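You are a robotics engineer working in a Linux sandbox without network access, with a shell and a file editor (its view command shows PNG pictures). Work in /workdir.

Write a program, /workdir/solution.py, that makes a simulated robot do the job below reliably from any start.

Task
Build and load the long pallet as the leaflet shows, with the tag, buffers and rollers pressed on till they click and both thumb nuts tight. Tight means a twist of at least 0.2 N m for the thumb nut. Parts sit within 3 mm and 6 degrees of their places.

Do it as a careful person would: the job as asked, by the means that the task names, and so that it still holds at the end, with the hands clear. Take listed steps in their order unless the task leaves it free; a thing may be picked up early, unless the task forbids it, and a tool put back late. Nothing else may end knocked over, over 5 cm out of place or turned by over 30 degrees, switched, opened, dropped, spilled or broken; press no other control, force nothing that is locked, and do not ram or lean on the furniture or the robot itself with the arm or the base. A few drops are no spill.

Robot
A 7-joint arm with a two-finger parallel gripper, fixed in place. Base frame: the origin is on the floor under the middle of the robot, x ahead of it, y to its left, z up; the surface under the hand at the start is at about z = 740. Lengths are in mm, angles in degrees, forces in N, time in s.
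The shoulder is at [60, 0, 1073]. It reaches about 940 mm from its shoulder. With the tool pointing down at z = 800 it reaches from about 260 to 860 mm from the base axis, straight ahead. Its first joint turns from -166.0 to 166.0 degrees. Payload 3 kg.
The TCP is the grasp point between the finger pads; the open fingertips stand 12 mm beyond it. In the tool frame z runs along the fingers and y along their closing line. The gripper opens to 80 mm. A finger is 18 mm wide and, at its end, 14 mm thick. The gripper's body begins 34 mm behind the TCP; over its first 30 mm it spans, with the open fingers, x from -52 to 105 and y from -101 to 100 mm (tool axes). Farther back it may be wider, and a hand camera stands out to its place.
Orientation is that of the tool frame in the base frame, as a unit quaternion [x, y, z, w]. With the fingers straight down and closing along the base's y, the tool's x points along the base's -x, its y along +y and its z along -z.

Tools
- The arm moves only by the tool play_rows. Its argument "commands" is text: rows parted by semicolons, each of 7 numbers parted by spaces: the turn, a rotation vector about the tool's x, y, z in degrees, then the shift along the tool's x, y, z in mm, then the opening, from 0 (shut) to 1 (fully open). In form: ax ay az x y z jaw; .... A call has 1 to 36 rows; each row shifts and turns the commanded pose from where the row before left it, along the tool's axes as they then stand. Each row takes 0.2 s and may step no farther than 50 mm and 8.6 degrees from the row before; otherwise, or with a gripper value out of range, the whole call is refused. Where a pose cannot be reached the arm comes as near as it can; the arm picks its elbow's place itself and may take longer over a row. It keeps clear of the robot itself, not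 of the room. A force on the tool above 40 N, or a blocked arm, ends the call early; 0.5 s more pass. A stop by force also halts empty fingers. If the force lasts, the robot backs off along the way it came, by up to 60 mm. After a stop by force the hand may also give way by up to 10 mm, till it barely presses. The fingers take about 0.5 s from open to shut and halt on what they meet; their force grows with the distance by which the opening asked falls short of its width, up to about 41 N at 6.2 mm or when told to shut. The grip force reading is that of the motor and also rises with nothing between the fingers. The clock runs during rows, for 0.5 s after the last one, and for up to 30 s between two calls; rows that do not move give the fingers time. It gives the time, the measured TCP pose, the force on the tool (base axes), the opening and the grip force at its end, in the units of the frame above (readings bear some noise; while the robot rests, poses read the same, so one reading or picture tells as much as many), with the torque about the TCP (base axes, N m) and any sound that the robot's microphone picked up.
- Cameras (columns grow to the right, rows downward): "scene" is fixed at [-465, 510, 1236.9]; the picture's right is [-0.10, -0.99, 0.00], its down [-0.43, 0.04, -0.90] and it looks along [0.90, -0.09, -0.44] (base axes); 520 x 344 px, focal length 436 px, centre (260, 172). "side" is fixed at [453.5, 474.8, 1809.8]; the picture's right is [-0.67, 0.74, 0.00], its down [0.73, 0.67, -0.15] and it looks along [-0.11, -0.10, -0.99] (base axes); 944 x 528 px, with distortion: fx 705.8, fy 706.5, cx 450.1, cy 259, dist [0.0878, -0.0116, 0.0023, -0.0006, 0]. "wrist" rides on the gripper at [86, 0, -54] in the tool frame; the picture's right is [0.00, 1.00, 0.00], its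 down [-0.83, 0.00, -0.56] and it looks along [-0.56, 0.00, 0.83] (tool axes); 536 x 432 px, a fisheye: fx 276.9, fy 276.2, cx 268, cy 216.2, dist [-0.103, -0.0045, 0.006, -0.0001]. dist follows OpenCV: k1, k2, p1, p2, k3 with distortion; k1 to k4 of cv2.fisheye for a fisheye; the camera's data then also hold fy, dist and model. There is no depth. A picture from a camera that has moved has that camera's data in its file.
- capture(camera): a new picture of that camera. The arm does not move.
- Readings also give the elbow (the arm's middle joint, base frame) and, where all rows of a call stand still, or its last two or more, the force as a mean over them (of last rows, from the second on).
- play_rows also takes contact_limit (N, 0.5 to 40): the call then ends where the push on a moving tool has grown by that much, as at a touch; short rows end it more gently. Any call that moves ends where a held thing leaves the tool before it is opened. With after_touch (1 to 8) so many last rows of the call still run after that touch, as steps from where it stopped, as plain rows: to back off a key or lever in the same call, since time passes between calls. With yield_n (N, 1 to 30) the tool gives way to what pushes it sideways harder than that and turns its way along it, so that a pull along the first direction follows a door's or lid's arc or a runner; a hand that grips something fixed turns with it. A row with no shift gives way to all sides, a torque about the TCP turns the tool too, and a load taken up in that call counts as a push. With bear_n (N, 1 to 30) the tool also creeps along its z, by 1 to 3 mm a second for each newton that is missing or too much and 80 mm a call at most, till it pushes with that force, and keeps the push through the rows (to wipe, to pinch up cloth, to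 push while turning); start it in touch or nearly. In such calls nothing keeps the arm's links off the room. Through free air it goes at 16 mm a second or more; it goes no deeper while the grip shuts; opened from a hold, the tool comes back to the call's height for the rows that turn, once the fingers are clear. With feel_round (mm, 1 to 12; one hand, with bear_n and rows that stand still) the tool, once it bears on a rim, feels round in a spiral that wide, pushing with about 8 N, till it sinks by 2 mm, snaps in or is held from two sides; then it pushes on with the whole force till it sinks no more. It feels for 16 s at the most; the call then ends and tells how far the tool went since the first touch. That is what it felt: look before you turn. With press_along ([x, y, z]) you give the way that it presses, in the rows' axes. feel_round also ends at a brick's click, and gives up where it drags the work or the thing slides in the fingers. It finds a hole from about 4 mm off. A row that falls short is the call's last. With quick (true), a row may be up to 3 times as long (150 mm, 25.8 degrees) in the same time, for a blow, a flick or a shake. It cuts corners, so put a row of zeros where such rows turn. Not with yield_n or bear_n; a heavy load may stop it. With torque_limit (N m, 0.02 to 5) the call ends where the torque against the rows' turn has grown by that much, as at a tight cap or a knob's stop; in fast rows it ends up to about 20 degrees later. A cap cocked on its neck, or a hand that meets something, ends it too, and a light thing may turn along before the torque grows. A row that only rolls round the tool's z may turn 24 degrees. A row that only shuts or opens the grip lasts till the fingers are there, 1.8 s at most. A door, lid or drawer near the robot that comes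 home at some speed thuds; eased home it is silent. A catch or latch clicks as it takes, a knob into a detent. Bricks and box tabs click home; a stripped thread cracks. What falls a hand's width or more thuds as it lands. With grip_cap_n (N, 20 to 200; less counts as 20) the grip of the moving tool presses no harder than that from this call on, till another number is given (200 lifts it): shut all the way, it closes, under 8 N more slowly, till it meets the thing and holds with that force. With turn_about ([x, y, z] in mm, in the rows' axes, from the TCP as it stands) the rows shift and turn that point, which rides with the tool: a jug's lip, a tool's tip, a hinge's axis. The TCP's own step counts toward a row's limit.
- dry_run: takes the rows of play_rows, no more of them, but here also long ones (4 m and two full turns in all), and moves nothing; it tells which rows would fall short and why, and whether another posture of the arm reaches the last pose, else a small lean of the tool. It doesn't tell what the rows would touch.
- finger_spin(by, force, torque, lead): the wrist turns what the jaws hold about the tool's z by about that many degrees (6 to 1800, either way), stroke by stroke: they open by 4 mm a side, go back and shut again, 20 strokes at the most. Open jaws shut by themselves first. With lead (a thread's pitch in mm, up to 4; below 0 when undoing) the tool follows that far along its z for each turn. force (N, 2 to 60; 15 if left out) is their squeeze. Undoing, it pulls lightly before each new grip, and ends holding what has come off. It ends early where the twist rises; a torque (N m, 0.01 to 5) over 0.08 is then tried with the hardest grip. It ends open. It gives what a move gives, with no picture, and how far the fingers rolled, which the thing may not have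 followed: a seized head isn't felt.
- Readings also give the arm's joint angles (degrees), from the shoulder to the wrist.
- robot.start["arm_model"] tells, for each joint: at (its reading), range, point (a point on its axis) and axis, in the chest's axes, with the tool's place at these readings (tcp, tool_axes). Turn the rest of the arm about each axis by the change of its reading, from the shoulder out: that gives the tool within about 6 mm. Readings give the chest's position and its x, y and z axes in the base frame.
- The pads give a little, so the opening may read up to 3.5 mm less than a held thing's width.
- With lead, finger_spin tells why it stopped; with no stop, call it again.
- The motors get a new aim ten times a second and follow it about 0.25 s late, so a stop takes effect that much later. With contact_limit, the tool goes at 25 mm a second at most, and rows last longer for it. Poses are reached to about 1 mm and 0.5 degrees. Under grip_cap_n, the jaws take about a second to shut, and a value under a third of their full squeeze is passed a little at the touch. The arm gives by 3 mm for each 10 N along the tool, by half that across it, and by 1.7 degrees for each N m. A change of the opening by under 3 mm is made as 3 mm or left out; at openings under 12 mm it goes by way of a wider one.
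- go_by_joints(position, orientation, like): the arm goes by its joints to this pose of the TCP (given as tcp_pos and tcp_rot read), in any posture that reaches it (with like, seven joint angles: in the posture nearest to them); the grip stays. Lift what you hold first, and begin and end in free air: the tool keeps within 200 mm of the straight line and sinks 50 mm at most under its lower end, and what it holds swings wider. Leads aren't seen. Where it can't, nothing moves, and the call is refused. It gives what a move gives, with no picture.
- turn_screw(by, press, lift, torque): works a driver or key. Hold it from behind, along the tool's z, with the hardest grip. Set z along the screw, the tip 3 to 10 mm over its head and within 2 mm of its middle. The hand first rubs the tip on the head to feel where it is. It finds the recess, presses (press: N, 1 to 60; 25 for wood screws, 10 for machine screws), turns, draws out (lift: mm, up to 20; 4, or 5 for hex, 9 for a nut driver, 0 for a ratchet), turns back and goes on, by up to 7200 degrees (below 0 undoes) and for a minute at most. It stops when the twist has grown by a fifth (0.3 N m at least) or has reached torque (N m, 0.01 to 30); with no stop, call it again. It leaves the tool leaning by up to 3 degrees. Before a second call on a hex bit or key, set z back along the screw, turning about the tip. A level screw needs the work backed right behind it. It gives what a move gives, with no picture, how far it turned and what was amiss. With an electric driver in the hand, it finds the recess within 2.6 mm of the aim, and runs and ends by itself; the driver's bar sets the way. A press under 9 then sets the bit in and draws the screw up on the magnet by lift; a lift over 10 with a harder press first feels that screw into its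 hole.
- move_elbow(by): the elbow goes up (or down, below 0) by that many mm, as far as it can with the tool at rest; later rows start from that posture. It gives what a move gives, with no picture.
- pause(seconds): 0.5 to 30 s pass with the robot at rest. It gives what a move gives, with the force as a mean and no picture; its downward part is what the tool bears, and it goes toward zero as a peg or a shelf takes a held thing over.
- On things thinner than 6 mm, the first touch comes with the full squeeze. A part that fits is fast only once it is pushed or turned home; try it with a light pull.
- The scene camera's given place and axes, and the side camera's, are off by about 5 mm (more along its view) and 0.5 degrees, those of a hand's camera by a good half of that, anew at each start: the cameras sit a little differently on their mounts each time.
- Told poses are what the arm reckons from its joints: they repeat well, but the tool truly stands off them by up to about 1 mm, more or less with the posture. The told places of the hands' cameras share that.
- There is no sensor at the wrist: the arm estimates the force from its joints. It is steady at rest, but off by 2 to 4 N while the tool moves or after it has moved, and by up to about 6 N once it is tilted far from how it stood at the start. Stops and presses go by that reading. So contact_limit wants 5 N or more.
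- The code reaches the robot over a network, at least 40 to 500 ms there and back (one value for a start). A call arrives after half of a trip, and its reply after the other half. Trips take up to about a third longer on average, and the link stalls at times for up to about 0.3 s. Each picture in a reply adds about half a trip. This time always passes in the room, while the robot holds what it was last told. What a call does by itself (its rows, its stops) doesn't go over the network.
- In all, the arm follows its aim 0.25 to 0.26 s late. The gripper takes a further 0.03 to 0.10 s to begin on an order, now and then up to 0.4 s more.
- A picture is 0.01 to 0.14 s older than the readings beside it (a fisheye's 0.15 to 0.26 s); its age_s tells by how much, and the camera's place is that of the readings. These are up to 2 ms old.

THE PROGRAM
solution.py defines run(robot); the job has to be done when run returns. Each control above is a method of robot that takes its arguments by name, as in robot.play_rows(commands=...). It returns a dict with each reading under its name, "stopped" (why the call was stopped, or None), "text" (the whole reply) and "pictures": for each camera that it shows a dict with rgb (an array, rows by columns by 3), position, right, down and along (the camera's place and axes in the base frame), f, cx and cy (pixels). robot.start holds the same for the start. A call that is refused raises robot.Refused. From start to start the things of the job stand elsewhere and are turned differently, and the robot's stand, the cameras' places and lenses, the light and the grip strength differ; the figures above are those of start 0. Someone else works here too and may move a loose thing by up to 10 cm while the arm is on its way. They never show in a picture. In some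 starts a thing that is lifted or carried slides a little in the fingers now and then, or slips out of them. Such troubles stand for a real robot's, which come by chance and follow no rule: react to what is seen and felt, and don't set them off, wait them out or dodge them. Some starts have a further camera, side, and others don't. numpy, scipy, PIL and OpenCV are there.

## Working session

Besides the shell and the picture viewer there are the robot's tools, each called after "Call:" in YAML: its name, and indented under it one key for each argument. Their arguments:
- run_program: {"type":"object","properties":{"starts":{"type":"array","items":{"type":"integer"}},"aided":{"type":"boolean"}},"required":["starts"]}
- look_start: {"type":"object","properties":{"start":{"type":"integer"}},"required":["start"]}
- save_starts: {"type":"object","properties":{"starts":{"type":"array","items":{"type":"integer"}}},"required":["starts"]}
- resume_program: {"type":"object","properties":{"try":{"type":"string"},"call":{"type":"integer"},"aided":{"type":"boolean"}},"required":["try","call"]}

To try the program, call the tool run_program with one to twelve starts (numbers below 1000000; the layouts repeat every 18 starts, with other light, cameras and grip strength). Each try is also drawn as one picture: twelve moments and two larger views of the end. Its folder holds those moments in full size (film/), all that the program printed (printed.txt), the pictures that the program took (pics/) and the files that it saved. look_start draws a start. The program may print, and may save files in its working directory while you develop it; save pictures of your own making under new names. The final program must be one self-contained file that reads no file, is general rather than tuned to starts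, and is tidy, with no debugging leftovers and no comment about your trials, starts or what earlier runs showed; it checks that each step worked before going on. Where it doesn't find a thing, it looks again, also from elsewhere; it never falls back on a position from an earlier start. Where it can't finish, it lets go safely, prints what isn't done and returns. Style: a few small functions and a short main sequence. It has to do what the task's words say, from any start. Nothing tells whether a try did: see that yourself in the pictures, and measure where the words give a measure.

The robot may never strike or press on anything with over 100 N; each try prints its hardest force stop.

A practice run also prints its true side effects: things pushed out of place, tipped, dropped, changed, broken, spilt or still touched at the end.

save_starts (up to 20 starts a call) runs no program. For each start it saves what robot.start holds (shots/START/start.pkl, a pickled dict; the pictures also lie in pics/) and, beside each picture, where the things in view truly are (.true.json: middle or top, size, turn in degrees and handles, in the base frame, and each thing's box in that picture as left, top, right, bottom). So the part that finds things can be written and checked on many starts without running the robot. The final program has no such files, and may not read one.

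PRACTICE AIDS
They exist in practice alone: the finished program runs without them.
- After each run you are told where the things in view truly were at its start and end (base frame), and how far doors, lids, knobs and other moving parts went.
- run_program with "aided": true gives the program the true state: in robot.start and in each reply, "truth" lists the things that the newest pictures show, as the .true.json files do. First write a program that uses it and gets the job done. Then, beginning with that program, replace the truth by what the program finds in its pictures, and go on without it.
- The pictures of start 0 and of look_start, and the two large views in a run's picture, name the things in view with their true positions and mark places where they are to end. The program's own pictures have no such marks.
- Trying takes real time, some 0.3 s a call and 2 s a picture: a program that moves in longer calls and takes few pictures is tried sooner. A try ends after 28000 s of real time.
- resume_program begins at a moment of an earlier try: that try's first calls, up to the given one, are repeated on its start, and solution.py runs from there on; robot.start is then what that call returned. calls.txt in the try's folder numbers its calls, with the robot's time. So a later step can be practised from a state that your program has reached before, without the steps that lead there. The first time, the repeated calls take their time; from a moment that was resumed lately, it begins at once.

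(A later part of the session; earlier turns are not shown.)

```bash
cd /workdir && cat src/70_job.py src/80_main.py
```

```text
# ---------------------------------------------------------------- handling parts

SURVEY = [(x, -85, 170) for x in (370, 230, 60, -110, -280)] + [(x, 45, 170) for x in (-230, 20, 280)]
LOOK_FROM = 32.0  # the height over a part from which it is examined before it is gripped


def way_down(tool):
    """The direction nearest to straight down that keeps a part between the fingers."""
    way = tool[:3, 1] * tool[2, 1] - UP
    return way / norm(way)


class Worker:
    """Moves parts about the bench with the arm."""

    def __init__(self, robot):
        self.arm = Arm(robot)
        self.bench = self.hold = None
        self.searches = 0

    def start(self):
        pallet, close = calibrate(self.arm, find_pallet(self.arm))
        views = []
        for pos in SURVEY:
            self.arm.move(over(pallet, pos))
            views.append(self.arm.look())
        self.bench = Bench(pallet, views, close)

    def look_from(self, pose):
        """A picture from that pose, or from as much higher as the hand needs room."""
        terrain, self.arm.opening = self.bench.terrain(), 80.0
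        room = terrain.room(terrain.wide, [pose], np.vstack([HAND, finger_skin(80)]))[0]
        self.travel(nearest_in_reach(shifted(pose, max(8 - room, 0) * UP), 5))
        return self.arm.look()

    def look_close(self, point, side=0):
        """A close picture of a point, with the hand turned by that much from the middle of its range."""
        yaw = bearing(point - SHOULDER) + YAW_MIDDLE + side
        return self.look_from(nearest_in_reach(hand_pose(point + at(spin(yaw), (15, 0, 55)), yaw)))

    def track_down(self, changes):
        """Looks closely at the places that have changed, and notes the part if it shows at one of them."""
        found = []
        for spot in changes.spots():
            close = [self.look_close(at(self.bench.pallet, spot), side) for side in (110, 0, -110)]
            found.append(changes.identify(spot, close))
            if changes.trust(found[-1]) > 0.55:
                break
        self.bench.parts += [part for part in sorted(found, key=changes.trust)[-1:] if changes.trust(part) > 0.35]

    def search(self):
        """Looks for what has changed since the start and, if parts are still lacking then, looks from other places."""
        bench = self.bench
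        views = [self.look_from(view.tool) for view in bench.first_views]
        bench.relocate(views[len(SURVEY):])
        bench.review(views[:len(SURVEY)])
        for kind in filter(bench.lacks, STEPS):
            self.track_down(Changes(bench, views, kind))
        if any(map(bench.lacks, STEPS)):
            self.searches += 1
            shift, yaw = ((0, 0), (-70, 20), (70, -20))[self.searches % 3]
            bench.take_stock([self.look_from(over(bench.pallet, (x + shift, y, z), yaw)) for x, y, z in SURVEY])

    def travel(self, target):
        """Goes up, across and down to the target, clear of all that stands on the bench."""
        arm, terrain = self.arm, self.bench.terrain()
        points = [HAND, finger_skin(round(self.hold.width if self.hold else arm.opening))]
        if self.hold:
            points.append(at(self.hold.held, self.hold.part.kind.shape.edges[:, :3]))
        path = np.array([arm.aim, *between(arm.aim, target, 8)])
        heights = np.maximum(terrain.wide, 0) if len(path) > 4 else terrain.wide
        height = (path[:, 2, 3] + 12 - terrain.room(heights, path, np.vstack(points))).max()
        corners = [shifted(T, (height - T[2, 3]) * UP) for T in (arm.aim, target) if height > T[2, 3]]
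        arm.move(*corners, target, step=30 if self.hold else 45)

    def rise(self):
        self.arm.move(shifted(self.arm.pose, -35 * way_down(self.arm.pose)), step=12)

    def choose(self, parts, seat):
        """A hold on one of the parts, or None, and whether it serves for the seat or only for moving the part."""
        for goal_seat in (seat, None):
            options = [option for part in parts for option in plans(self.bench, part, goal_seat, self.arm.aim)]
            for _, hold, goal in sorted(options, key=first)[:8]:
                if self.arm.reaches(hold.tool(), goal):
                    return hold, goal_seat is not None
        return None, False

    def confirm(self, part, view):
        """Puts the part as the close view shows it in the place of what was known of it."""
        self.bench.parts.remove(part)
        found = self.bench.examine(part, view)
        if found is None:
            self.bench.doubted.append(part)
            raise Trouble("it was not where it had been seen")
        self.bench.parts.append(found)
        return found

    def drag(self, part):
        """Draws a part aside under the fingertips, or tips it over, to where it can be gripped."""
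        cost, tool, shift = min(drags(self.bench, part, self.arm.aim), key=lambda way: way[0] + 10 * random.random())
        part.fallen = True
        if cost < np.inf:
            self.arm.opening = 0.0
            self.travel(shifted(tool, 10 * UP))
            if self.arm.push(-16 * UP, 6, step=1.5):
                self.arm.draw(shift, 6)

    def approach(self, kind, seat):
        """Brings the open hand over a part of that kind and looks at it closely. Returns as `choose` does."""
        arm, parts = self.arm, [p for p in self.bench.parts if p.kind is kind and p.seat is None]
        if not parts:
            raise Trouble("it was not found")
        parts = [p for p in parts if p.fallen] or parts
        hold, serves = self.choose(parts, seat)
        for _ in range(3):
            if hold:
                arm.opening = hold.opening
                self.travel(shifted(hold.tool(), -LOOK_FROM * way_down(hold.tool())))
                part = self.confirm(hold.part, arm.look())
            else:
                part = self.confirm(parts[0], self.look_close(parts[0].middle()))
            hold, serves = self.choose([part], seat)
            if not hold:
                self.drag(part)
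                raise Trouble("there was no room to grip it")
            if norm((hold.tool() - arm.aim)[:2, 3]) < 25 and norm(turn_of(inv(arm.aim) @ hold.tool())) < 25:
                break
        arm.opening = hold.opening
        self.travel(shifted(hold.tool(), -22 * way_down(hold.tool())))
        return hold, serves

    def reach_down(self, tool):
        """Lowers the open hand to that pose."""
        self.arm.centre(tool, way_down(tool))
        self.arm.push(tool[:3, 3] - self.arm.pose[:3, 3], 8, step=5)
        if norm((self.arm.pose - tool)[:3, 3]) > 3:
            raise Trouble("the fingers met something on their way down")

    def grips(self, hold):
        """Whether the fingers stand as that hold would have them."""
        return -1.5 < hold.sense * (hold.width - self.arm.width) < 4.5

    def pick(self, hold):
        arm, part = self.arm, hold.part
        self.reach_down(hold.tool())
        if hold.grazes:
            arm.push(-6 * UP, 6, step=1)
            arm.move(shifted(arm.aim, UP))
        arm.grip(0 if hold.sense > 0 else hold.width + 11)
        if not self.grips(hold):
            arm.grip(hold.opening)
            raise Trouble("the fingers did not close on it")
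        self.bench.parts.remove(part)
        if part.in_stand:
            self.bench.stands.append((part.kind.stand, part.pose))
        off = at(inv(arm.pose), hold.tool()[:3, 3]) * (1, 0, 1)
        self.hold = replace(hold, held=shifted(hold.held, off), part=Part(part.kind, part.pose, quality=part.quality))

    def let_go(self, seat=None):
        """Opens the fingers a little and lifts the hand clear. Returns the part as it was left."""
        arm, hold, self.hold = self.arm, self.hold, None
        part = replace(hold.part, pose=self.bench.pallet @ frame(seat) if seat else arm.pose @ hold.held, seat=seat)
        self.bench.parts.append(part)
        arm.aim = arm.pose
        arm.grip(arm.width + hold.sense * (1 + RELEASE))
        self.rise()
        return part

    def set_down(self):
        """Puts the held part on a free spot of the board."""
        self.travel(shifted(self.arm.aim, 25 * UP))
        goal = spare_goal(self.bench, self.hold, self.bench.free_seat(self.hold.part.kind), self.arm.aim)
        if goal is not None:
            self.travel(shifted(goal, 12 * UP))
        self.arm.push(-(22 if goal is not None else 120) * UP, 6)
        self.let_go()

    def recover(self):
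        """Gets the hand free and empty after a step went wrong."""
        with suppress(Trouble):
            self.rise()
            if self.hold and self.grips(self.hold):
                self.set_down()
        if self.hold and self.grips(self.hold):
            self.arm.push(-150 * UP, 6)
            self.let_go()
        self.hold = None

    def leave(self):
        """Lets go of anything held, and takes the hand up and away from the work."""
        for _ in range(3):
            with suppress(Trouble, self.arm.robot.Refused):
                self.recover()
                return self.arm.move(shifted(self.arm.aim, 80 * UP))

    def sight(self):
        """Looks whether the held part has shifted in the fingers. Returns the pallet's pose as seen from here."""
        hold, bench, view = self.hold, self.bench, self.arm.look()
        shape, expected = hold.part.kind.shape, view.tool @ hold.held
        covers = bench.things()
        near = fit([view], shape, expected, (0.7, 0.3, 0.7, 0.3, 1.5, 0.3), (3, 2, 1.5), covers, view.tool)
        far = fit([view], shape, expected, (4, 0.5, 4, 0.5, 10, 0.5), (12, 9, 7, 5, 3, 2, 1.5), covers, view.tool)
        pose, quality = far if far[1] > 1.2 * near[1] else near
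        if quality < 0.25 or not self.grips(hold):
            raise Trouble("the part was not seen in the fingers")
        if shape.apart(pose, expected) > 2:
            hold.held = inv(view.tool) @ pose
        covers = [(shape, pose), *covers[1:]]
        return fit([view], PALLET, bench.pallet, (1, 1, 0.5, 0.01, 0.01, 0.3), (3, 2, 1.5), covers)[0]

    def line_up(self, seat):
        """Holds the part just over the mouth of its seat. Returns the tool's pose for the seat."""
        arm, depth = self.arm, self.hold.part.kind.mouth - seat[2]
        for _ in range(3):
            _, goal = min(goals(self.hold, seat, arm.aim, self.bench.terrain()), key=first, default=(0, None))
            if goal is None:
                raise Trouble("it can't be fitted as it is held")
            self.travel(shifted(goal, (depth + 12) * UP))
            held = self.hold.held
            goal = self.sight() @ inv(self.bench.pallet) @ goal
            if self.hold.held is held:
                arm.move(shifted(goal, (depth + 3.5) * UP), step=10)
                arm.centre(goal, UP)
                return goal
        raise Trouble("it keeps shifting in the fingers")

    def insert(self, seat):
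        """Lowers the held part onto its seat, and feels for the way in where it lands on a rim."""
        arm, kind, clicks = self.arm, self.hold.part.kind, self.arm.clicks

        def short(by):
            return arm.pose[2, 3] - bottom > by and arm.clicks == clicks

        for width in (2, 3, 4):
            bottom = self.line_up(seat)[2, 3]
            for force in (6, 7):
                if short(kind.allowance()):
                    arm.push((bottom - 5 - arm.pose[2, 3]) * UP, force, step=1.5)
            if short(kind.allowance()):
                arm.feel(width, kind.force)
            if kind.clicks and arm.clicks == clicks and not short(3):
                arm.push(-14 * UP, kind.force, step=1.5)
            if not short(2.5):
                return
        raise Trouble("it did not go onto its seat")

    def press(self, kind, seat, force):
        """Presses a part down on its seat with the fingertips."""
        arm, terrain, depth = self.arm, self.bench.terrain(), kind.mouth - seat[2]
        top = self.bench.pallet @ frame(seat) @ frame((0, 0, kind.shape.size()[2] + FINGERTIP))
        poses = np.array([top @ hand_pose((0, 0, 0), yaw, lean) for yaw in range(0, 360, 30) for lean in (-12, 0, 12)])
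        arm.opening = 11.0
        costs = pose_costs(shifted(poses, 6 * UP), arm.opening, terrain, terrain)
        costs += np.abs(wound(poses) - wound(arm.aim)) / 60
        self.travel(shifted(poses[costs.argmin()], (depth + 6) * UP))
        arm.centre(poses[costs.argmin()], UP)
        arm.push(-(depth + 24) * UP, force, step=1.5)
        self.rise()

    def inspect(self, part):
        """Looks at a part on the pallet from two sides. Returns as `Bench.astray` does."""
        front = at(inv(self.bench.pallet), part.middle()) * (1, 1, 0) + (0, -10, 70)
        return self.bench.astray(part, [self.arm.look(), self.look_from(over(self.bench.pallet, front))])

    def reach_nut(self, stud, height):
        """Puts the open fingers round the head of the nut whose foot is at that height."""
        pos = at(self.bench.pallet, (*stud, height + NUT.tip + FINGERTIP))
        tool = hand_pose(pos, bearing(pos - SHOULDER) + YAW_MIDDLE)
        self.arm.opening = NUT.shape.size()[0] + 10
        self.travel(shifted(tool, 20 * UP))
        self.reach_down(tool)

    def wring(self):
        """Turns the nut on with the hardest grip. Tells whether it bore the full twist."""
        arm = self.arm
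        arm.grip(0)
        bore = abs(arm.width - NUT.shape.size()[0]) < 4 and "torque" in (arm.roll(96, 4, torque_limit=NUT_PROOF) or "")
        if bore:
            arm.roll(20, 5)
        arm.grip(NUT.shape.size()[0] + 10)
        return bore


# ---------------------------------------------------------------- the job

def fit_part(worker, kind, seat):
    """One try at bringing a part of that kind to the seat. Returns the part if it sits there now."""
    arm = worker.arm
    hold, serves = worker.approach(kind, seat)
    worker.pick(hold)
    if not serves:
        worker.set_down()
        return None
    clicks = arm.clicks
    worker.insert(seat)
    part = worker.let_go(seat)
    for force in (28, 34, None):
        if arm.clicks > clicks:
            return part
        astray = worker.inspect(part)
        if not astray and not kind.clicks:
            return part
        if astray or not force:
            break
        worker.press(kind, seat, force)
    # A part that sits well and yet doesn't click is upside down.
    part.pose, part.seat, part.fallen = (astray or part.turned_over()).pose, None, True
    return None


def tighten(worker, nut):
    """Runs the nut some turns down its stud. Tells whether it has been proved tight."""
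    stud, height = nut.seat[:2], at(inv(worker.bench.pallet), nut.pose[:3, 3])[2]
    worker.reach_nut(stud, max(height, NEST_FLOOR + 2))
    rolled, resisted = worker.arm.screw(1440)
    if worker.arm.width < NUT.shape.size()[0]:
        worker.bench.parts.remove(nut)
        raise Trouble("it was not on its stud")
    height -= rolled / 360 * THREAD_PITCH
    tight = (resisted or height <= NEST_FLOOR) and worker.wring()
    worker.rise()
    nut.pose = worker.bench.pallet @ frame((*stud, NEST_FLOOR if tight else max(height, NEST_FLOOR)))
    if tight and worker.inspect(nut):
        nut.pose, tight = worker.bench.pallet @ frame((*stud, max(height, NEST_FLOOR))), False
        worker.reach_nut(stud, max(height, NEST_FLOOR + 2))
        worker.arm.screw(-360)
    return tight


def fill_seat(worker, kind, seat):
    """Tries till a part of that kind sits on the seat as it should, and takes stock after each trouble."""
    why, lost = "it would not sit properly", False
    for _ in range(20):
        try:
            if lost:
                worker.recover()
                worker.search()
            part, lost = worker.bench.seated(seat) or fit_part(worker, kind, seat), False
            if part and (kind is not NUT or tighten(worker, part)):
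                return
        except (Trouble, worker.arm.robot.Refused) as trouble:
            why, lost = trouble, True
    raise Trouble(why)


def knocked_off(worker):
    """Looks once more at the parts that nothing holds down. Returns the steps that have to be done again."""
    parts = [p for p in worker.bench.parts if p.kind in (FLAG, BLUE, ORANGE) and worker.inspect(p)]
    for part in parts:
        worker.bench.parts.remove(part)
    return [(part.kind, part.seat) for part in parts]


def run(robot):
    worker = Worker(robot)
    to_do = [(kind, seat) for kind in STEPS for seat in kind.seats]
    try:
        worker.start()
        for _ in range(3):
            while to_do:
                fill_seat(worker, *to_do[0])
                to_do.pop(0)
            to_do = knocked_off(worker)
            if not to_do:
                break
    except (Trouble, robot.Refused) as why:
        print(f"Stopped: {why}.")
    finally:
        worker.leave()
    print(f"Not done: {', '.join(kind.name for kind, _ in to_do)}." if to_do else "The pallet is built and loaded.")
```

```bash
cd /workdir && cat src/10_geometry.py src/20_shapes.py src/30_pictures.py
```

```text
"""Builds and loads the long pallet, guided by edge models fitted to wrist pictures.

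Lengths are in mm and angles in degrees. Poses are 4x4 matrices, in the base frame unless said.
"""
from contextlib import suppress
from dataclasses import dataclass, replace
from functools import lru_cache
from itertools import product

import cv2
import numpy as np
from numpy.linalg import inv, norm
from scipy.spatial.transform import Rotation

UP = np.array([0.0, 0.0, 1.0])
random = np.random.default_rng(0)


class Trouble(Exception):
    """A step did not work."""


# ---------------------------------------------------------------- geometry

def frame(pos=(0, 0, 0), turn=(0, 0, 0)):
    """The pose with this position and rotation vector."""
    T = np.eye(4)
    T[:3, :3] = cv2.Rodrigues(np.radians(np.asarray(turn, float)))[0]
    T[:3, 3] = pos
    return T


def spin(angle):
    return frame(turn=(0, 0, angle))


def at(T, points):
    return np.asarray(points, float) @ T[:3, :3].T + T[:3, 3]


def shifted(T, by):
    return frame(by) @ T


def turn_of(T):
    return Rotation.from_matrix(T[:3, :3]).as_rotvec(degrees=True)


def bearing(v):
    return np.degrees(np.arctan2(v[..., 1], v[..., 0]))


def angle_between(a, b):
    return np.degrees(np.arctan2(norm(np.cross(a, b)), np.dot(a, b)))


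def first(pair):
    return pair[0]


def second(pair):
    return pair[1]


def rect(w, h, x=0.0, y=0.0):
    return np.array([(-1, -1), (1, -1), (1, 1), (-1, 1)]) * (w / 2, h / 2) + (x, y)


def disc(d, x=0.0, y=0.0, n=24):
    a = np.arange(n) * 2 * np.pi / n
    return np.stack([np.cos(a), np.sin(a)], 1) * d / 2 + (x, y)


def grid(*axes):
    return np.stack(np.meshgrid(*axes, indexing="ij"), -1)


class Shape:
    """Convex prisms and marks on their faces, with their edges sampled into points."""

    def __init__(self, step=2.0):
        self.step = step
        self.solids = []
        self.edges = np.zeros((0, 13))  # point, direction, normals of both faces, sharpness

    def _edge(self, a, b, one, two, sharp, T):
        count = max(1, int(norm(b - a) / self.step))
        points = at(T, a + np.outer((np.arange(count) + 0.5) / count, b - a))
        axes = np.array([(b - a) / norm(b - a), one, two]) @ T[:3, :3].T
        rows = np.c_[points, np.tile(np.r_[axes.ravel(), sharp], (count, 1))]
        self.edges = np.vstack([self.edges, rows])

    def mark(self, outline, z, facing=1):
        for a, b in zip(outline, np.roll(outline, -1, 0)):
            self._edge(np.r_[a, z], np.r_[b, z], facing * UP, facing * UP, True, np.eye(4))
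        return self

    def bore(self, d, height, x=0.0, y=0.0):
        return self.mark(disc(d, x, y, 16), height).mark(disc(d, x, y, 16), 0, -1)

    def solid(self, rings, T=np.eye(4), foot=True, sides=True):
        """Adds the convex solid through the rings, (outline, z) from the lowest up."""
        p = np.array([np.c_[outline, np.full(len(outline), z)] for outline, z in rings])
        along = np.roll(p, -1, 1) - p
        faces = np.cross(along[:-1], p[1:] - p[:-1])
        faces /= norm(faces, axis=2)[..., None]
        for k, i in np.ndindex(p.shape[:2]):
            last = k == len(faces)
            below, above = faces[k - 1, i] if k else -UP, UP if last else faces[k, i]
            if k or foot:
                self._edge(p[k, i], p[k, i] + along[k, i], below, above, last or not k, T)
            if sides and not last:
                self._edge(p[k, i], p[k + 1, i], above, faces[k, i - 1], above @ faces[k, i - 1] < 0.7, T)
        normals = np.vstack([*faces, UP, -UP]) @ T[:3, :3].T
        offsets = np.r_[(faces * p[:-1]).sum(2).ravel(), p[-1, 0, 2], -p[0, 0, 2]] + normals @ T[:3, 3]
        self.solids.append((normals, offsets, at(T, p.reshape(-1, 3))))
        return self

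    def prism(self, outline, low, high, T=np.eye(4), **edges):
        return self.solid([(outline, low), (outline, high)], T, **edges)

    def lathe(self, *profile, n=24):
        """Adds a round solid given as (diameter, z)."""
        return self.solid([(disc(d, n=n), z) for d, z in profile])

    def corners(self):
        return np.vstack([corners for _, _, corners in self.solids])

    def size(self):
        return np.ptp(self.corners(), axis=0)

    def middle(self):
        return self.corners().min(0) + self.size() / 2

    def flip(self):
        """The turn that stands it on its head in the same place."""
        return frame(self.middle(), (0, 180, 0)) @ frame(-self.middle())

    def apart(self, A, B):
        """The farthest that a corner lies apart at the two poses."""
        return norm(at(A, self.corners()) - at(B, self.corners()), axis=1).max()

    def skin(self, step):
        """Points all over the surface."""
        points = [self.edges[:, :3], self.corners()]
        for normals, offsets, corners in self.solids:
            box = grid(*(np.linspace(a, b, int((b - a) / step) + 2) for a, b in zip(corners.min(0), corners.max(0))))
            depth = (offsets - box @ normals.T).min(-1)
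            points.append(box[(-0.01 < depth) & (depth < step / 2)])
        points = np.vstack(points)
        return points[np.unique(np.rint(points / (step / 2)), axis=0, return_index=True)[1]]

    def plus(self, other):
        both = Shape(self.step)
        both.solids, both.edges = self.solids + other.solids, np.vstack([self.edges, other.edges])
        return both

    def contains(self, points):
        return np.any([(points @ normals.T < offsets).all(1) for normals, offsets, _ in self.solids], axis=0)

    def hides(self, points, eye):
        hidden = np.zeros(len(points), bool)
        for normals, offsets, _ in self.solids:
            rate = (eye - points) @ normals.T
            t = (offsets - 0.15 - points @ normals.T) / np.where(np.abs(rate) < 1e-9, 1e-9, rate)
            hidden |= np.where(rate < -1e-9, t, 0).max(1) < np.where(rate >= -1e-9, t, 1).min(1)
        return hidden

    def seen_edges(self, eye):
        e = self.edges
        sight = eye - e[:, :3]
        one, two = (sight * e[:, 6:9]).sum(1) > 0, (sight * e[:, 9:12]).sum(1) > 0
        e = e[np.where(e[:, 12] > 0, one | two, one != two)]
        return e[~self.hides(e[:, :3], eye), :6]



# ---------------------------------------------------------------- the kit

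PLATE_SIZE = (260, 132)
BOARD_SIZE, BOARD_MIDDLE = (700, 270), (0, -35)  # the kit board under the pallet, in the pallet's frame
BOARD_TOP, TABLE_TOP = -17.2, -25.2
BOARD_TINT, TABLE_TINT = (0, 0, -0.1), (-0.24, 0.23, -0.4)
LEAFLET_SIZE, LEAFLET_LEAN = (420, 297), 25
NEST_FLOOR = 12.0  # of a block, on which the strips lie and the nuts bear
THREAD_PITCH = 1.25
NUT_TWIST, NUT_PROOF = 0.3, 0.22  # N m: with which a nut is run down, and which it then has to bear
FINGERTIP = 11.7


def pallet_shape():
    """The plate, with the origin in the middle of its top and y toward its back."""
    s = Shape(3).prism(rect(*PLATE_SIZE), -12, 0, foot=False, sides=False)
    s.mark(disc(21, -94), 0).mark(rect(30, 12, 40, -58), 0).prism(rect(25.2, 11.2, -40, -60), 0, 9)
    for j in (-1, 1):
        s.mark(disc(8.5, -62, 29 * j, 16), 0).prism(disc(7.8, 62, 29 * j, 16), 0, 24.3, foot=False)
        for i in (-1, 1):
            s.prism(disc(6.6, 114 * i, 50 * j, 16), 0, 18, foot=False)
            s.prism(disc(13.7, 114 * i, 50 * j, 16), 0, 1.8, foot=False, sides=False)
            s.prism(disc(3.8, 122 * i, 10 * j, 12), 0, 13, foot=False)
    return s


def tag_shape():
    return Shape(1.5).lathe((20, 0), (20, 20), (18.6, 20.7)).mark(disc(13), 20.7).mark(disc(11), 20.7)


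def buffer_shape():
    return Shape().prism(rect(16, 36), 0, 18).bore(5.5, 18, 0, 10).bore(5.5, 18, 0, -10)


def roller_shape():
    return Shape(1.5).lathe((22, 0), (22, 14)).bore(8, 14)


def flag_shape():
    arc = [(9.5 * np.cos(a), 30 + 9.5 * np.sin(a)) for a in np.linspace(0, np.pi, 13)]
    return Shape(1.5).prism(np.array([(-9.5, 0), (9.5, 0), *arc]), -2.5, 2.5, frame(turn=(90, 0, 0)))


def dowel_shape():
    return Shape(1.5).lathe((6.2, 0), (8, 0.9), (8, 33.1), (6.2, 34), n=16)


def block_shape():
    s = Shape(3).prism(rect(150, 38), 0, NEST_FLOOR).bore(8.6, NEST_FLOOR, 62).bore(8.6, NEST_FLOOR, -62)
    for i in (-1, 1):
        s.prism(rect(95, 2.8, 0, 17.1 * i), NEST_FLOOR, 16, foot=False, sides=False)
        s.prism(rect(2.8, 31.4, 46.1 * i), NEST_FLOOR, 16, sides=False)
    return s


def nut_shape():
    return Shape(1.5).lathe((16, 0), (16, 6)).lathe((26, 6), (26, 16)).bore(8.4, 16)


def strip_shape():
    return Shape().prism(rect(88, 30), 0, 16).mark(rect(85.6, 10.2), 16)


def finger_shape(width, grow=0.0):
    """Both fingers in the tool frame, at this opening."""
    s = Shape(4)
    for side in (frame(turn=(0, -90, 0)), spin(180) @ frame(turn=(0, -90, 0))):
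        tip = np.array([(-7.0, 0), (FINGERTIP, 0), (FINGERTIP, 14.3), (-7, 14.3)])
        shank = np.array([(-36.0, 12), (-23, 12), (-7, 5), (-7, 14.3), (-23, 26), (-36, 26)])
        for outline in (tip, shank):
            s.prism(outline + (0, width / 2), -9 - grow, 9 + grow, side)
    return s


def hand_shape():
    """The gripper's body, its camera and the flange, in the tool frame."""
    s = Shape(6).prism(rect(41, 202), -100, -34).prism(disc(88), -260, -100).prism(disc(56, -43, -43), -138, -103)
    camera = np.array([(30.0, -94), (86, -86), (105, -64), (95, -46), (30, -84)])
    s.prism(rect(22, 34, -41), -82, -40).prism(camera, -17, 17, frame(turn=(90, 0, 0)))
    return s.prism(disc(125), -270, -160)


@dataclass(eq=False)
class Kind:
    """A kind of part. Its frame has the origin in the middle of its foot, and z up as it is fitted."""
    name: str
    shape: Shape
    tint: tuple  # redness, blueness and brightness against the board's colour
    seats: list  # its places on the pallet
    mouth: float  # the height of its foot over the pallet at which it begins to go on or in
    tip: float  # how far the fingertips keep above its foot
    rests: tuple = ()  # turns that lay it on its other sides
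    is_round: bool = False
    even: bool = False  # its outline is the same either way up
    pattern: bool = False  # its top has a pattern and its foot has none
    flips: bool = False  # it may be fitted either way up
    clicks: bool = False
    force: float = 8.0  # with which it is pushed on while it is held
    stand: Shape = None  # the holder that it comes in
    waist: float = 0.0  # the height from which on it has its full width

    def is_long(self):
        return self.shape.size()[0] > 50

    def most_lean(self):
        """How far the hand may lean while it fits the part. One that can't be stood up on the board needs more."""
        return 70 if self.stand else 25

    def allowance(self):
        """How far above its seat it may stop under a light push, and yet be on its way in."""
        return 3 if self.clicks else 1.5

    def turns(self):
        """The turns that leave it looking the same."""
        spins = [spin(a) for a in range(0, 360, 15 if self.is_round else 180)]
        return spins + [self.shape.flip() @ S for S in spins if self.flips]


PALLET, HAND = pallet_shape(), hand_shape().skin(14)
BOARD = Shape(1000).prism(rect(*BOARD_SIZE, *BOARD_MIDDLE), TABLE_TOP, BOARD_TOP)
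SIDE, END, OVER = (0, 90, 0), (90, 0, 0), (0, 180, 0)
TAG = Kind("tag", tag_shape(), (0.11, -0.64, -0.25), [(-94, 0, -8)], 0, 10, (SIDE,),
           is_round=True, even=True, pattern=True, clicks=True)
BUFFER = Kind("buffer", buffer_shape(), (0.72, 0.1, -0.85), [(-122, 0, 0), (122, 0, 0)], 13, 5.5, (SIDE, END),
              even=True, clicks=True, force=22)
ROLLER = Kind("roller", roller_shape(), (-0.03, 0.06, 0.1), [(x, y, 2) for y in (50, -50) for x in (-114, 114)], 18, 3,
              (SIDE,), is_round=True, even=True, clicks=True, force=22)
FLAG = Kind("flag", flag_shape(), (-0.08, 0.2, -0.7), [(-40, -60, 0)], 9, 14, (END, SIDE),
            stand=Shape().prism(rect(26, 12), 0, 9))
DOWEL = Kind("dowel", dowel_shape(), (-0.04, 0.12, -0.45), [(-62, 29, -10), (-62, -29, -10)], 0, 18, (SIDE,),
             is_round=True, even=True, flips=True, stand=Shape().lathe((18, 0), (18, 15)))
BLOCK = Kind("nest block", block_shape(), (-0.08, 0.22, -0.9), [(0, 29, 0), (0, -29, 0)], 24.3, 2.5)
NUT = Kind("thumb nut", nut_shape(), (0.13, -0.38, -0.4), [(62, 29, 20.5), (62, -29, 20.5)], 24.3, 7.5,
           (SIDE, OVER, (0, 50, 0)), is_round=True, waist=6)
BLUE = Kind("blue strip", strip_shape(), (-0.33, 0.45, -0.7), [(0, 29, NEST_FLOOR)], 16, 7.5, even=True, pattern=True)
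ORANGE = replace(BLUE, name="orange strip", tint=(0.38, -0.19, -0.55), seats=[(0, -29, NEST_FLOOR)])
STEPS = (TAG, BUFFER, ROLLER, FLAG, DOWEL, BLOCK, NUT, BLUE, ORANGE)

# ---------------------------------------------------------------- pictures

class View:
    """A wrist picture. `told` is the camera's pose as told, `eye` as calibrated."""

    def __init__(self, picture, correction=np.eye(4), covers=()):
        self.rgb = cv2.GaussianBlur(picture["rgb"].astype(np.float32), (0, 0), 0.6)
        self.focal = np.array([picture["f"], picture.get("fy", picture["f"])])
        self.centre = np.array([picture["cx"], picture["cy"]])
        self.lens = np.r_[np.asarray(picture["dist"], float)[::-1], 1]
        u, _, vt = np.linalg.svd(np.array([picture["right"], picture["down"], picture["along"]], float).T)
        self.told = frame(picture["position"])
        self.told[:3, :3] = u @ vt
        self.eye = self.told @ correction
        self.covers = list(covers)  # (shape, pose) of what is known to stand in the way

    def pixels(self, q):
        """Where points given in the camera's frame show."""
        r = np.hypot(q[..., 0], q[..., 1]) + 1e-9
        t = np.arctan2(r, q[..., 2])
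        return q[..., :2] * (t * np.polyval(self.lens, t * t) / r)[..., None] * self.focal + self.centre

    def colours(self, px):
        px = px.astype(np.float32)
        return cv2.remap(self.rgb, px[..., 0], px[..., 1], cv2.INTER_LINEAR, borderMode=cv2.BORDER_REPLICATE)

    def shows(self, q, covers=()):
        """Which points (camera frame) lie within the lens's circle, above the hand and behind no cover."""
        px = self.pixels(q)
        x, y = np.moveaxis(px - self.centre, -1, 0)
        shown = (np.hypot(x, y) < 258) & (px[..., 1] > 6) & (y < 180 - x * x / 620) & (q[..., 2] > 0)
        for shape, pose in [*self.covers, *covers]:
            T = inv(pose) @ self.eye
            shown[shown] = ~shape.hides(at(T, q[shown]), T[:3, 3])
        return shown

    def onto(self, points):
        """The colours seen at a sheet of points, and which of them are in view."""
        q = at(inv(self.eye), points)
        return self.colours(self.pixels(q)), self.shows(q)


def match_edges(view, shape, T, reach, covers):
    """For the shape's edges at T (camera frame): points, the pixels found for them, normals, strengths."""
    e = shape.seen_edges(inv(T)[:3, 3])
    e = e[view.shows(at(T, e[:, :3]), covers)]
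    if not len(e):
        return np.zeros((0, 3)), np.zeros((0, 2)), np.zeros((0, 2)), np.zeros(0)
    px = view.pixels(at(T, e[:, :3]))
    along = view.pixels(at(T, e[:, :3] + 0.1 * e[:, 3:])) - px
    along /= norm(along, axis=1)[:, None] + 1e-12
    normal = along[:, ::-1] * (-1, 1)
    s = np.arange(-np.ceil(2 * reach) - 2, np.ceil(2 * reach) + 3) / 2
    line = px[:, None] + s[:, None] * normal[:, None]
    colour = sum(view.colours(line + k * along[:, None]) for k in (-1, 0, 1)) / 3
    slope = norm(colour[:, 2:] - colour[:, :-2], axis=2) / (colour.mean((1, 2))[:, None] + 60)
    middle = slope[:, 1:-1]
    peak = np.where((middle >= slope[:, :-2]) & (middle > slope[:, 2:]), middle, 0)
    k = (np.sqrt(peak) * np.exp(-0.7 * (s[2:-2] / reach) ** 2)).argmax(1)
    i = np.arange(len(k))
    a, b, c = slope[i, k], slope[i, k + 1], slope[i, k + 2]
    found = s[k + 2] + 0.25 * np.clip((c - a) / (2 * b - a - c + 1e-9), -1, 1)
    return e[:, :3], px + found[:, None] * normal, normal, np.clip((peak[i, k] - 0.012) / 0.05, 0, 1)


def adjust(views, shape, poses, spread, reaches, covers=()):
    """Finds the x for which the shape at poses(x), one for each camera, lies on the pictures' edges.

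    Returns x and the share of the shape's edges that the pictures bear out.
    """
    spread = np.asarray(spread, float)
    x = np.zeros(len(spread))
    for reach in reaches:
        matches = [match_edges(v, shape, T, reach, covers) for v, T in zip(views, poses(x))]
        strength = np.concatenate([m[3] for m in matches])
        if len(strength) < 12:
            return x, 0.0

        def misses(y):
            return np.concatenate([((v.pixels(at(T, points)) - px) * normal).sum(1)
                                   for v, T, (points, px, normal, _) in zip(views, poses(y), matches)])

        miss = misses(x)
        J = np.stack([(misses(x + 1e-3 * unit) - miss) / 1e-3 for unit in np.eye(len(x))], 1)
        weight = strength
        for _ in range(6):
            step = -np.linalg.solve(J.T @ (J * weight[:, None]) + np.diag(spread ** -2),
                                    J.T @ (weight * miss) + x / spread ** 2)
            left = miss + J @ step
            weight = strength / (1 + (left / (0.4 * reach)) ** 2) ** 2
        x = x + step
    return x, float(np.mean(strength * np.exp(-(left / 0.8) ** 2)))


def fit(views, shape, pose, spread, reaches=(5, 3, 2, 1.5), covers=(), axes=np.eye(4)):
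    """Refines a pose. The spread tells how far it may shift along, and turn about, the given axes."""
    pivot = axes.copy()
    pivot[:3, 3] = at(pose, shape.middle())
    local = inv(pivot) @ pose
    to_camera = [inv(v.eye) @ pivot for v in views]
    x, quality = adjust(views, shape, lambda y: [T @ frame(y[:3], y[3:]) @ local for T in to_camera],
                        spread, reaches, covers)
    return pivot @ frame(x[:3], x[3:]) @ local, quality
```

```bash
cd /workdir && cat src/40_arm.py src/50_find.py src/57_lost.py
```

```text
# ---------------------------------------------------------------- the arm

SHOULDER = np.array([60.0, 0.0, 1073.0])
DOWN = frame(turn=(0, 180, 0))  # fingers down, the hand's camera looking toward +x
YAW_MIDDLE, YAW_PLAY = 45, 155  # the last joint's range, as the hand's yaw against the arm's bearing


def hand_pose(pos, yaw, lean=0.0):
    """Fingers down, the camera looking toward `yaw` and the fingertips leaning that way."""
    return frame(pos, (0, 0, yaw)) @ DOWN @ frame(turn=(0, -lean, 0))


def wrist_from_shoulder(T):
    return T[..., :3, 3] - 207 * T[..., :3, 2] - SHOULDER


def slack(T):
    """How much farther the arm could stretch at these tool poses."""
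    way = wrist_from_shoulder(T)
    along = (way * T[..., :3, 2]).sum(-1)
    return 719 - np.hypot(along, np.sqrt((way * way).sum(-1) - along ** 2) - 88)


def wound(T):
    """How far these tool poses turn the last joint from the middle of its range."""
    M = T @ DOWN
    yaw = np.degrees(np.arctan2(M[..., 1, 0] - M[..., 0, 1], M[..., 0, 0] + M[..., 1, 1]))
    return (yaw - bearing(T[..., :3, 3] - SHOULDER) - YAW_MIDDLE + 180) % 360 - 180


def lean_of(T):
    return np.degrees(np.arccos(np.clip(-T[..., 2, 2], -1, 1)))


def nearest_in_reach(T, spare=12.0):
    """The pose itself, or one moved toward the robot till the arm reaches it."""
    inward = (SHOULDER - T[:3, 3]) * (1, 1, 0)
    while slack(T) < spare:
        T = shifted(T, 2 * inward / norm(inward))
    return T


def between(A, B, step=45.0):
    """Poses from A to B, each one row from the last, that keep the last joint within its range."""
    yaw_a, yaw_b = (wound(T) + YAW_MIDDLE + bearing(T[:3, 3] - SHOULDER) for T in (A, B))
    lean_a, lean_b = turn_of(spin(-yaw_a) @ A @ DOWN), turn_of(spin(-yaw_b) @ B @ DOWN)
    turn = abs(yaw_b - yaw_a) + norm(lean_b - lean_a)
    count = max(1, int(np.ceil(max(norm(B[:3, 3] - A[:3, 3]) / step, turn / 8.2))))
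    return [frame(A[:3, 3] + f * (B - A)[:3, 3], (0, 0, yaw_a + f * (yaw_b - yaw_a)))
            @ frame(turn=lean_a + f * (lean_b - lean_a)) @ DOWN for f in np.arange(1, count + 1) / count]


class Arm:
    """Keeps the commanded pose (`aim`) and turns poses into rows."""

    def __init__(self, robot):
        self.robot = robot
        self.clicks = 0
        self.read(robot.start)
        self.aim = self.pose
        self.opening = min(self.width, 80.0)
        self.correction = np.eye(4)
        self.mount = inv(self.pose) @ View(robot.start["pictures"]["wrist"]).told

    def read(self, reply):
        self.pose = frame(reply["tcp_pos"], Rotation.from_quat(reply["tcp_rot"]).as_rotvec(degrees=True))
        self.width = reply["gripper_width"]
        self.clicks += any(sound in str(reply.get("heard")) for sound in ("snap", "click"))
        return reply.get("stopped")

    def rows(self, poses):
        steps = [inv(A) @ B for A, B in zip([self.aim, *poses], poses)]
        return "; ".join(" ".join(f"{v:.4f}" for v in (*turn_of(S), *S[:3, 3], self.opening / 80)) for S in steps)

    def play(self, poses, **options):
        """Runs through the poses. Returns why the arm was stopped, or None."""
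        for start in range(0, len(poses), 36):
            batch = poses[start:start + 36]
            stop = self.read(self.robot.play_rows(commands=self.rows(batch), **options))
            self.aim = self.pose if stop or "bear_n" in options else batch[-1]
            if stop and "left the tool" in stop:
                raise Trouble("the part slipped out of the fingers")
            if stop:
                return stop
        return None

    def move(self, *targets, step=45.0):
        """Goes through free air from target to target, with a short rest at each, and makes sure that it arrives."""
        for stages in (targets, targets[-1:]):
            poses = [self.aim]
            for T in stages:
                poses += [nearest_in_reach(P, 2) for P in (*between(poses[-1], T, step), T)]
            stop = self.play(poses[1:])
            if not stop and self.miss() > 2.5:
                stop = self.play([self.aim] * 3)
            if not stop and self.miss() <= 2.5:
                return
            self.aim = self.pose
            if stop:
                break
        raise Trouble(f"the arm did not get through ({stop or 'it fell short'})")

    def miss(self):
        """How far the hand is from its aim, with a degree counting as a millimetre."""
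        return max(norm((self.aim - self.pose)[:3, 3]), norm(turn_of(inv(self.aim) @ self.pose)))

    def push(self, by, force, step=2.5):
        """Shifts the hand till it meets that force. Tells whether it did."""
        return self.play(between(self.aim, shifted(self.aim, by), step), contact_limit=force) is not None

    def feel(self, width, force):
        """Feels round for the way down, then pushes on with that force."""
        self.play([self.aim] * 3, bear_n=force, feel_round=width, press_along=list(-self.aim[2, :3]))

    def draw(self, by, force):
        """Shifts the hand while it bears down with that force."""
        poses = between(self.aim, shifted(self.aim, by), 3)
        self.play([self.aim] * 3 + poses, bear_n=force, press_along=list(-self.aim[2, :3]))

    def centre(self, target, axis):
        """Shifts the hand till its measured position lies on the line through the target along the axis."""
        for _ in range(3):
            miss = (target - self.pose)[:3, 3]
            miss -= axis * (miss @ axis)
            if norm(miss) < 0.35:
                return
            self.move(shifted(self.aim, miss))

    def grip(self, opening):
        self.opening = float(np.clip(opening, 0, 80))
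        self.play([self.aim] * 2)

    def roll(self, by, step, **options):
        """Turns the hand about the fingers' direction. Returns as `play` does."""
        return self.play([self.aim @ spin(a) for a in np.linspace(0, by, int(abs(by) / step) + 2)[1:]], **options)

    def screw(self, by):
        """Turns the nut between the fingers, stroke by stroke. Returns how far they rolled and whether it resisted."""
        reply = self.robot.finger_spin(by=by, force=20, torque=NUT_TWIST, lead=THREAD_PITCH * np.sign(by))
        stop = self.read(reply)
        self.aim, self.opening = self.pose, self.width
        if by < 0:
            self.grip(self.width + 10)
        self.roll(-YAW_MIDDLE - reply["joint angles"][6], 20)
        return abs(reply["fingers rolled"]), stop is not None

    def reaches(self, *targets):
        """Asks the robot whether it can go through these poses."""
        poses = [self.aim]
        for T in targets:
            poses += between(poses[-1], T)[::-4][::-1]
        return "would fall short" not in self.robot.dry_run(commands=self.rows(poses[1:]))

    def look(self):
        view = View(self.robot.capture(camera="wrist")["pictures"]["wrist"], self.correction)
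        view.tool = view.told @ inv(self.mount)
        view.covers = [(finger_shape(self.width, 1.5), view.tool)]
        return view

# ---------------------------------------------------------------- finding the pallet

def warmth(rgb):
    """High on the beige board, low on the blue table."""
    return (rgb[..., 0] - rgb[..., 2]) / (rgb.sum(-1) + 30)


def pallet_guesses(view, table_z, cell=6.0):
    """Poses at which a grey plate lies on a beige board that lies on a blue table, best first."""
    middle = view.eye[:3, 3] + view.eye[:3, 2] * (table_z - view.eye[2, 3]) / view.eye[2, 2]
    span = np.arange(-100, 100) * cell
    points = grid(middle[0] + span, middle[1] + span, [table_z + 15])[:, :, 0]
    rgb, shown = view.onto(points)
    shown = shown.astype(np.float32)
    warm = warmth(rgb) * shown
    layers = np.dstack([shown, warm, warm ** 2])
    guesses = []
    for yaw in range(0, 360, 4):
        local = at(spin(-yaw), grid(span[30:-29], span[30:-29], [0])[:, :, 0])[..., :2]
        plate = (np.abs(local) - (130, 66)).max(-1)
        board = (np.abs(local - BOARD_MIDDLE) - np.divide(BOARD_SIZE, 2)).max(-1)
        means, scatter = [], 1e-4
        for zone, least in ((plate < 0, 0.7), ((0 < plate) & (plate < 50) & (board < 0), 0.4),
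                            ((0 < board) & (board < 30), 0.3)):
            sums = cv2.filter2D(layers, -1, (zone / zone.sum()).astype(np.float32), borderType=cv2.BORDER_CONSTANT)
            share = np.where(sums[..., 0] > least, sums[..., 0], np.nan)
            means.append(sums[..., 1] / share)
            scatter = scatter + np.abs(sums[..., 2] / share - means[-1] ** 2)
        score = np.nan_to_num(np.minimum(means[1] - means[0], means[0] - means[2]) / np.sqrt(scatter))
        best = np.unravel_index(score.argmax(), score.shape)
        guesses.append((score[best], frame((*points[best][:2], table_z - TABLE_TOP), (0, 0, yaw))))
    return [pose for score, pose in sorted(guesses, key=lambda g: -g[0])[:4] if score > 0]


def spot_pallet(view, table_z):
    fits = [fit([view], PALLET, pose, (15, 15, 8, 0.3, 0.3, 4), (9, 7, 5, 3, 2, 1.5))
            for pose in pallet_guesses(view, table_z)]
    return max(fits, key=second, default=(None, 0.0))


def over(pallet, pos, yaw=0.0, lean=0.0, roll=0.0):
    """A hand pose given in the pallet's frame; at yaw 0 the camera looks toward the pallet's back."""
    pose = hand_pose(at(pallet, pos), bearing(pallet[:3, 1]) + yaw, lean) @ frame(turn=(roll, 0, 0))
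    return nearest_in_reach(pose)


def find_pallet(arm):
    """Looks from where the hand is, then round the robot; every find is checked from above."""
    table_z = 740.0
    scene = arm.robot.start["pictures"]["scene"]
    watched = scene["position"] + scene["along"] * (table_z - scene["position"][2]) / scene["along"][2]
    for turn in (None, 0, 35, -35, 70, -70):
        if turn is not None:
            yaw = bearing(watched - SHOULDER) + turn
            arm.move(hand_pose(at(frame(SHOULDER * (1, 1, 0), (0, 0, yaw)), (480, 0, 1070)), yaw))
        pallet, quality = spot_pallet(arm.look(), table_z)
        if quality < 0.3:
            continue
        yaw = bearing(pallet[:3, 3] - SHOULDER)
        arm.move(nearest_in_reach(hand_pose(at(frame(pallet[:3, 3], (0, 0, yaw)), (-50, 0, 210)), yaw)))
        view = arm.look()
        pallet, quality = max((fit([view], PALLET, pallet @ spin(a), (10, 10, 8, 0.3, 0.3, 3), (9, 7, 5, 3, 2, 1.5))
                               for a in (0, 180)), key=second)
        if quality > 0.45:
            return pallet
    raise Trouble("the pallet was not found")


def calibrate(arm, pallet):
    """Finds how the hand's camera truly sits from views of the pallet. Returns the pallet's pose and the views."""
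    views, mounts = [], []
    for pos, *angles in (((0, -5, 85), -80), ((-35, -10, 90), -10, 0, 22), ((0, -10, 80), 0, 20),
                         ((35, -10, 90), 10, 0, -22), ((0, -5, 85), 90), ((0, -60, 85), 160)):
        arm.move(*[over(pallet, pos, *angles)] * 2)
        views.append(arm.look())
        mounts.append(inv(arm.pose) @ views[-1].told)
    arm.mount = frame(np.mean(mounts, 0)[:3, 3], np.mean([turn_of(m) for m in mounts], 0))
    pallet = frame(pallet[:3, 3], (0, 0, bearing(pallet[:3, 0])))
    x, quality = adjust(views, PALLET,
                        lambda y: [inv(v.told @ frame(y[6:9], y[9:])) @ pallet @ frame(y[:3], y[3:6]) for v in views],
                        (8, 8, 8, 1e-3, 1e-3, 1, 4, 4, 5, 0.5, 0.5, 0.5), (14, 11, 8, 6, 4, 3, 2, 1.5, 1.5))
    if quality < 0.45:
        raise Trouble("the hand's camera could not be calibrated")
    arm.correction = frame(x[6:9], x[9:])
    for view in views:
        view.eye = view.told @ arm.correction
    return pallet @ frame(x[:3], x[3:6]), views



# ---------------------------------------------------------------- finding a part that fell or was moved

def novelty(view, earlier, pallet):
    """How much each pixel differs from an earlier view from the same place, from 0 to 1."""
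    points = at(pallet, grid(np.arange(-500, 501, 25), np.arange(-250, 151, 25), [-10]).reshape(-1, 3))
    points = points[view.shows(at(inv(view.eye), points))]
    warp, _ = cv2.estimateAffine2D(*(v.pixels(at(inv(v.eye), points)) for v in (earlier, view)))
    old = np.log(cv2.warpAffine(earlier.rgb, warp, view.rgb.shape[1::-1], borderMode=cv2.BORDER_REPLICATE) + 8)
    new = np.log(view.rgb + 8)
    new -= np.median((new - old)[50:380, 80:450], (0, 1))
    change = np.maximum(new - cv2.dilate(old, None), cv2.erode(old, None) - new).max(2)
    return np.clip((change - 0.03) / 0.2, 0, 1)


def silhouettes(view, parts, margin):
    """The pixels that the parts take up, with a margin in mm."""
    mask = np.zeros(view.rgb.shape[:2], np.uint8)
    for part in parts:
        points = at(inv(view.eye) @ part.pose, part.outline().edges[:, :3])
        fill(mask, view.pixels(points[:, None] + np.c_[disc(2 * margin, n=8), np.zeros(8)]).reshape(-1, 2)[:, ::-1], 1)
    return mask > 0


class Changes:
    """Where the bench looks other than at first, as a part of that kind would make it, and no known part does."""

    def __init__(self, bench, views, kind):
        self.bench, self.views, self.kind, self.terrain, self.maps = bench, views, kind, bench.terrain(), []
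        for view, earlier in zip(views, bench.first_views):
            known = silhouettes(view, bench.first_parts, 7) | silhouettes(view, bench.parts, 3)
            if np.hypot(*kind.tint[:2]) > 0.3:
                like = likeness(bench.tints(view.rgb), kind.tint)
                layers = like * np.maximum(novelty(view, earlier, bench.pallet), known), np.ones_like(like)
            else:
                layers = novelty(view, earlier, bench.pallet) * ~known, 1.0 - known
            self.maps.append(np.dstack(layers).astype(np.float32))

    def amount(self, points):
        """How far the views agree that something new is at each of a sheet of points in the pallet's frame."""
        total = 0
        for view, layers in zip(self.views, self.maps):
            q = at(inv(view.eye) @ self.bench.pallet, points)
            px = view.pixels(q).astype(np.float32)
            total = total + cv2.remap(layers, px, None, cv2.INTER_LINEAR) * view.shows(q)[..., None]
        return total[..., 0] / (total[..., 1] + 0.7)

    def tops(self, points):
        return self.terrain.under(self.terrain.near, points[..., :2] - Terrain.CORNER)

    def spots(self):
        """Where the part may lie, in the pallet's frame, the likeliest first."""
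        points = grid(np.arange(-560.0, 560, 2), np.arange(self.bench.table_edge, 200, 2), [0])[:, :, 0]
        points[..., 2] = self.tops(points) + min(self.kind.shape.size()) / 2
        score = cv2.GaussianBlur(self.amount(points), (0, 0), np.median(self.kind.shape.size()) / 6)
        return [points[i] for i in peaks(score, 0.15, 4)]

    def poses(self, spot, count=72):
        """Poses near the spot in which the part fills what has changed, each found by a random climb."""
        shape = self.kind.shape
        reach = norm(shape.size()) / 2
        cell = max(1.5, reach / 25)
        across = np.arange(-1.6 * reach - 8, 1.6 * reach + 8, cell)
        points = grid(spot[0] + across, spot[1] + across, np.arange(TABLE_TOP - 3, 55, cell))
        amounts = self.amount(points.reshape(len(across), -1, 3)).reshape(points.shape[:3])
        amounts[points[..., 2] < self.tops(points) - 1] = -0.3
        skin = random.choice(shape.skin(3), 120) - shape.middle()

        def best(turns, places):
            p = skin @ turns.swapaxes(-1, -2) + places[..., None, :]
            cells = np.rint((p - points[0, 0, 0]) / cell).astype(int).clip(0, np.array(amounts.shape) - 1)
            afloat = np.maximum((p[..., 2] - self.tops(p)).min(-1) - 2, 0)
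            k = (amounts[tuple(np.moveaxis(cells, -1, 0))].mean(-1) - afloat / 30).argmax(1)
            return turns[range(count), k], places[range(count), k]

        def turned(vectors):
            return Rotation.from_rotvec(vectors.reshape(-1, 3), degrees=True).as_matrix().reshape(*vectors.shape, 3)

        rests = random.choice([(0, 0, 0)] * 3 + [SIDE, END, OVER], (count, 1))
        rests = rests + random.normal(0, 1, (count, 150, 3)) * random.choice([2, 25], (count, 1, 1))
        offsets = random.normal(0, reach / 4, (count, 150, 3)) * (1, 1, 0.6)
        turns, places = best(turned(random.uniform(0, 360, (count, 150, 1)) * UP) @ turned(rests), spot + offsets)
        for size in np.geomspace(1, 0.15, 10):
            jolts = size * random.normal(0, 1, (2, count, 30, 3)) * (np.arange(30) > 0)[:, None]
            turns, places = best(turned(jolts[0] * 150 / reach) @ turns[:, None], jolts[1] * 3 + places[:, None])
        poses = np.tile(np.eye(4), (count, 1, 1))
        poses[:, :3, :3], poses[:, :3, 3] = turns, places - turns @ shape.middle()
        return self.bench.pallet @ poses

    def identify(self, spot, close):
        """The part as it lies at the spot by the close views of it. Its quality tells how well they bear that out."""
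        shape, covers = self.kind.shape, self.bench.things()
        middle, size, poses, fits = frame(shape.middle()), shape.size(), self.poses(spot), []
        for _ in range(4):
            fits += [fit(close, shape, pose, (4, 4, 4, 15, 15, 15), (10, 7, 5, 3, 2), covers) for pose in poses]
            fits = sorted(fits, key=second)[-5:]
            poses = [pose @ middle @ frame(random.normal(0, 1 + size / 12), random.normal(0, 300 / size.max(), 3))
                     @ inv(middle) @ turn for pose, _ in fits for turn in [np.eye(4), shape.flip()] * 2]
        fits = [fit(close, shape, pose @ turn, (2, 2, 2, 8, 8, 8), covers=covers)
                for pose, _ in fits for turn in (np.eye(4), shape.flip())]
        parts = [Part(self.kind, pose, views=tuple(close), quality=quality, fallen=True) for pose, quality in fits]
        return max(parts, key=self.trust).oriented(close, UP)

    def trust(self, part):
        """How far the part is borne out by its edges, by its colour and by what else is known."""
        if any(map(part.within, self.bench.parts)):
            return 0.0
        colour = np.mean([self.bench.colouring(part, view)[0] for view in part.views])
        return part.quality * min(1, 2.5 * colour) * 0.8 ** self.bench.doubts(part)
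```

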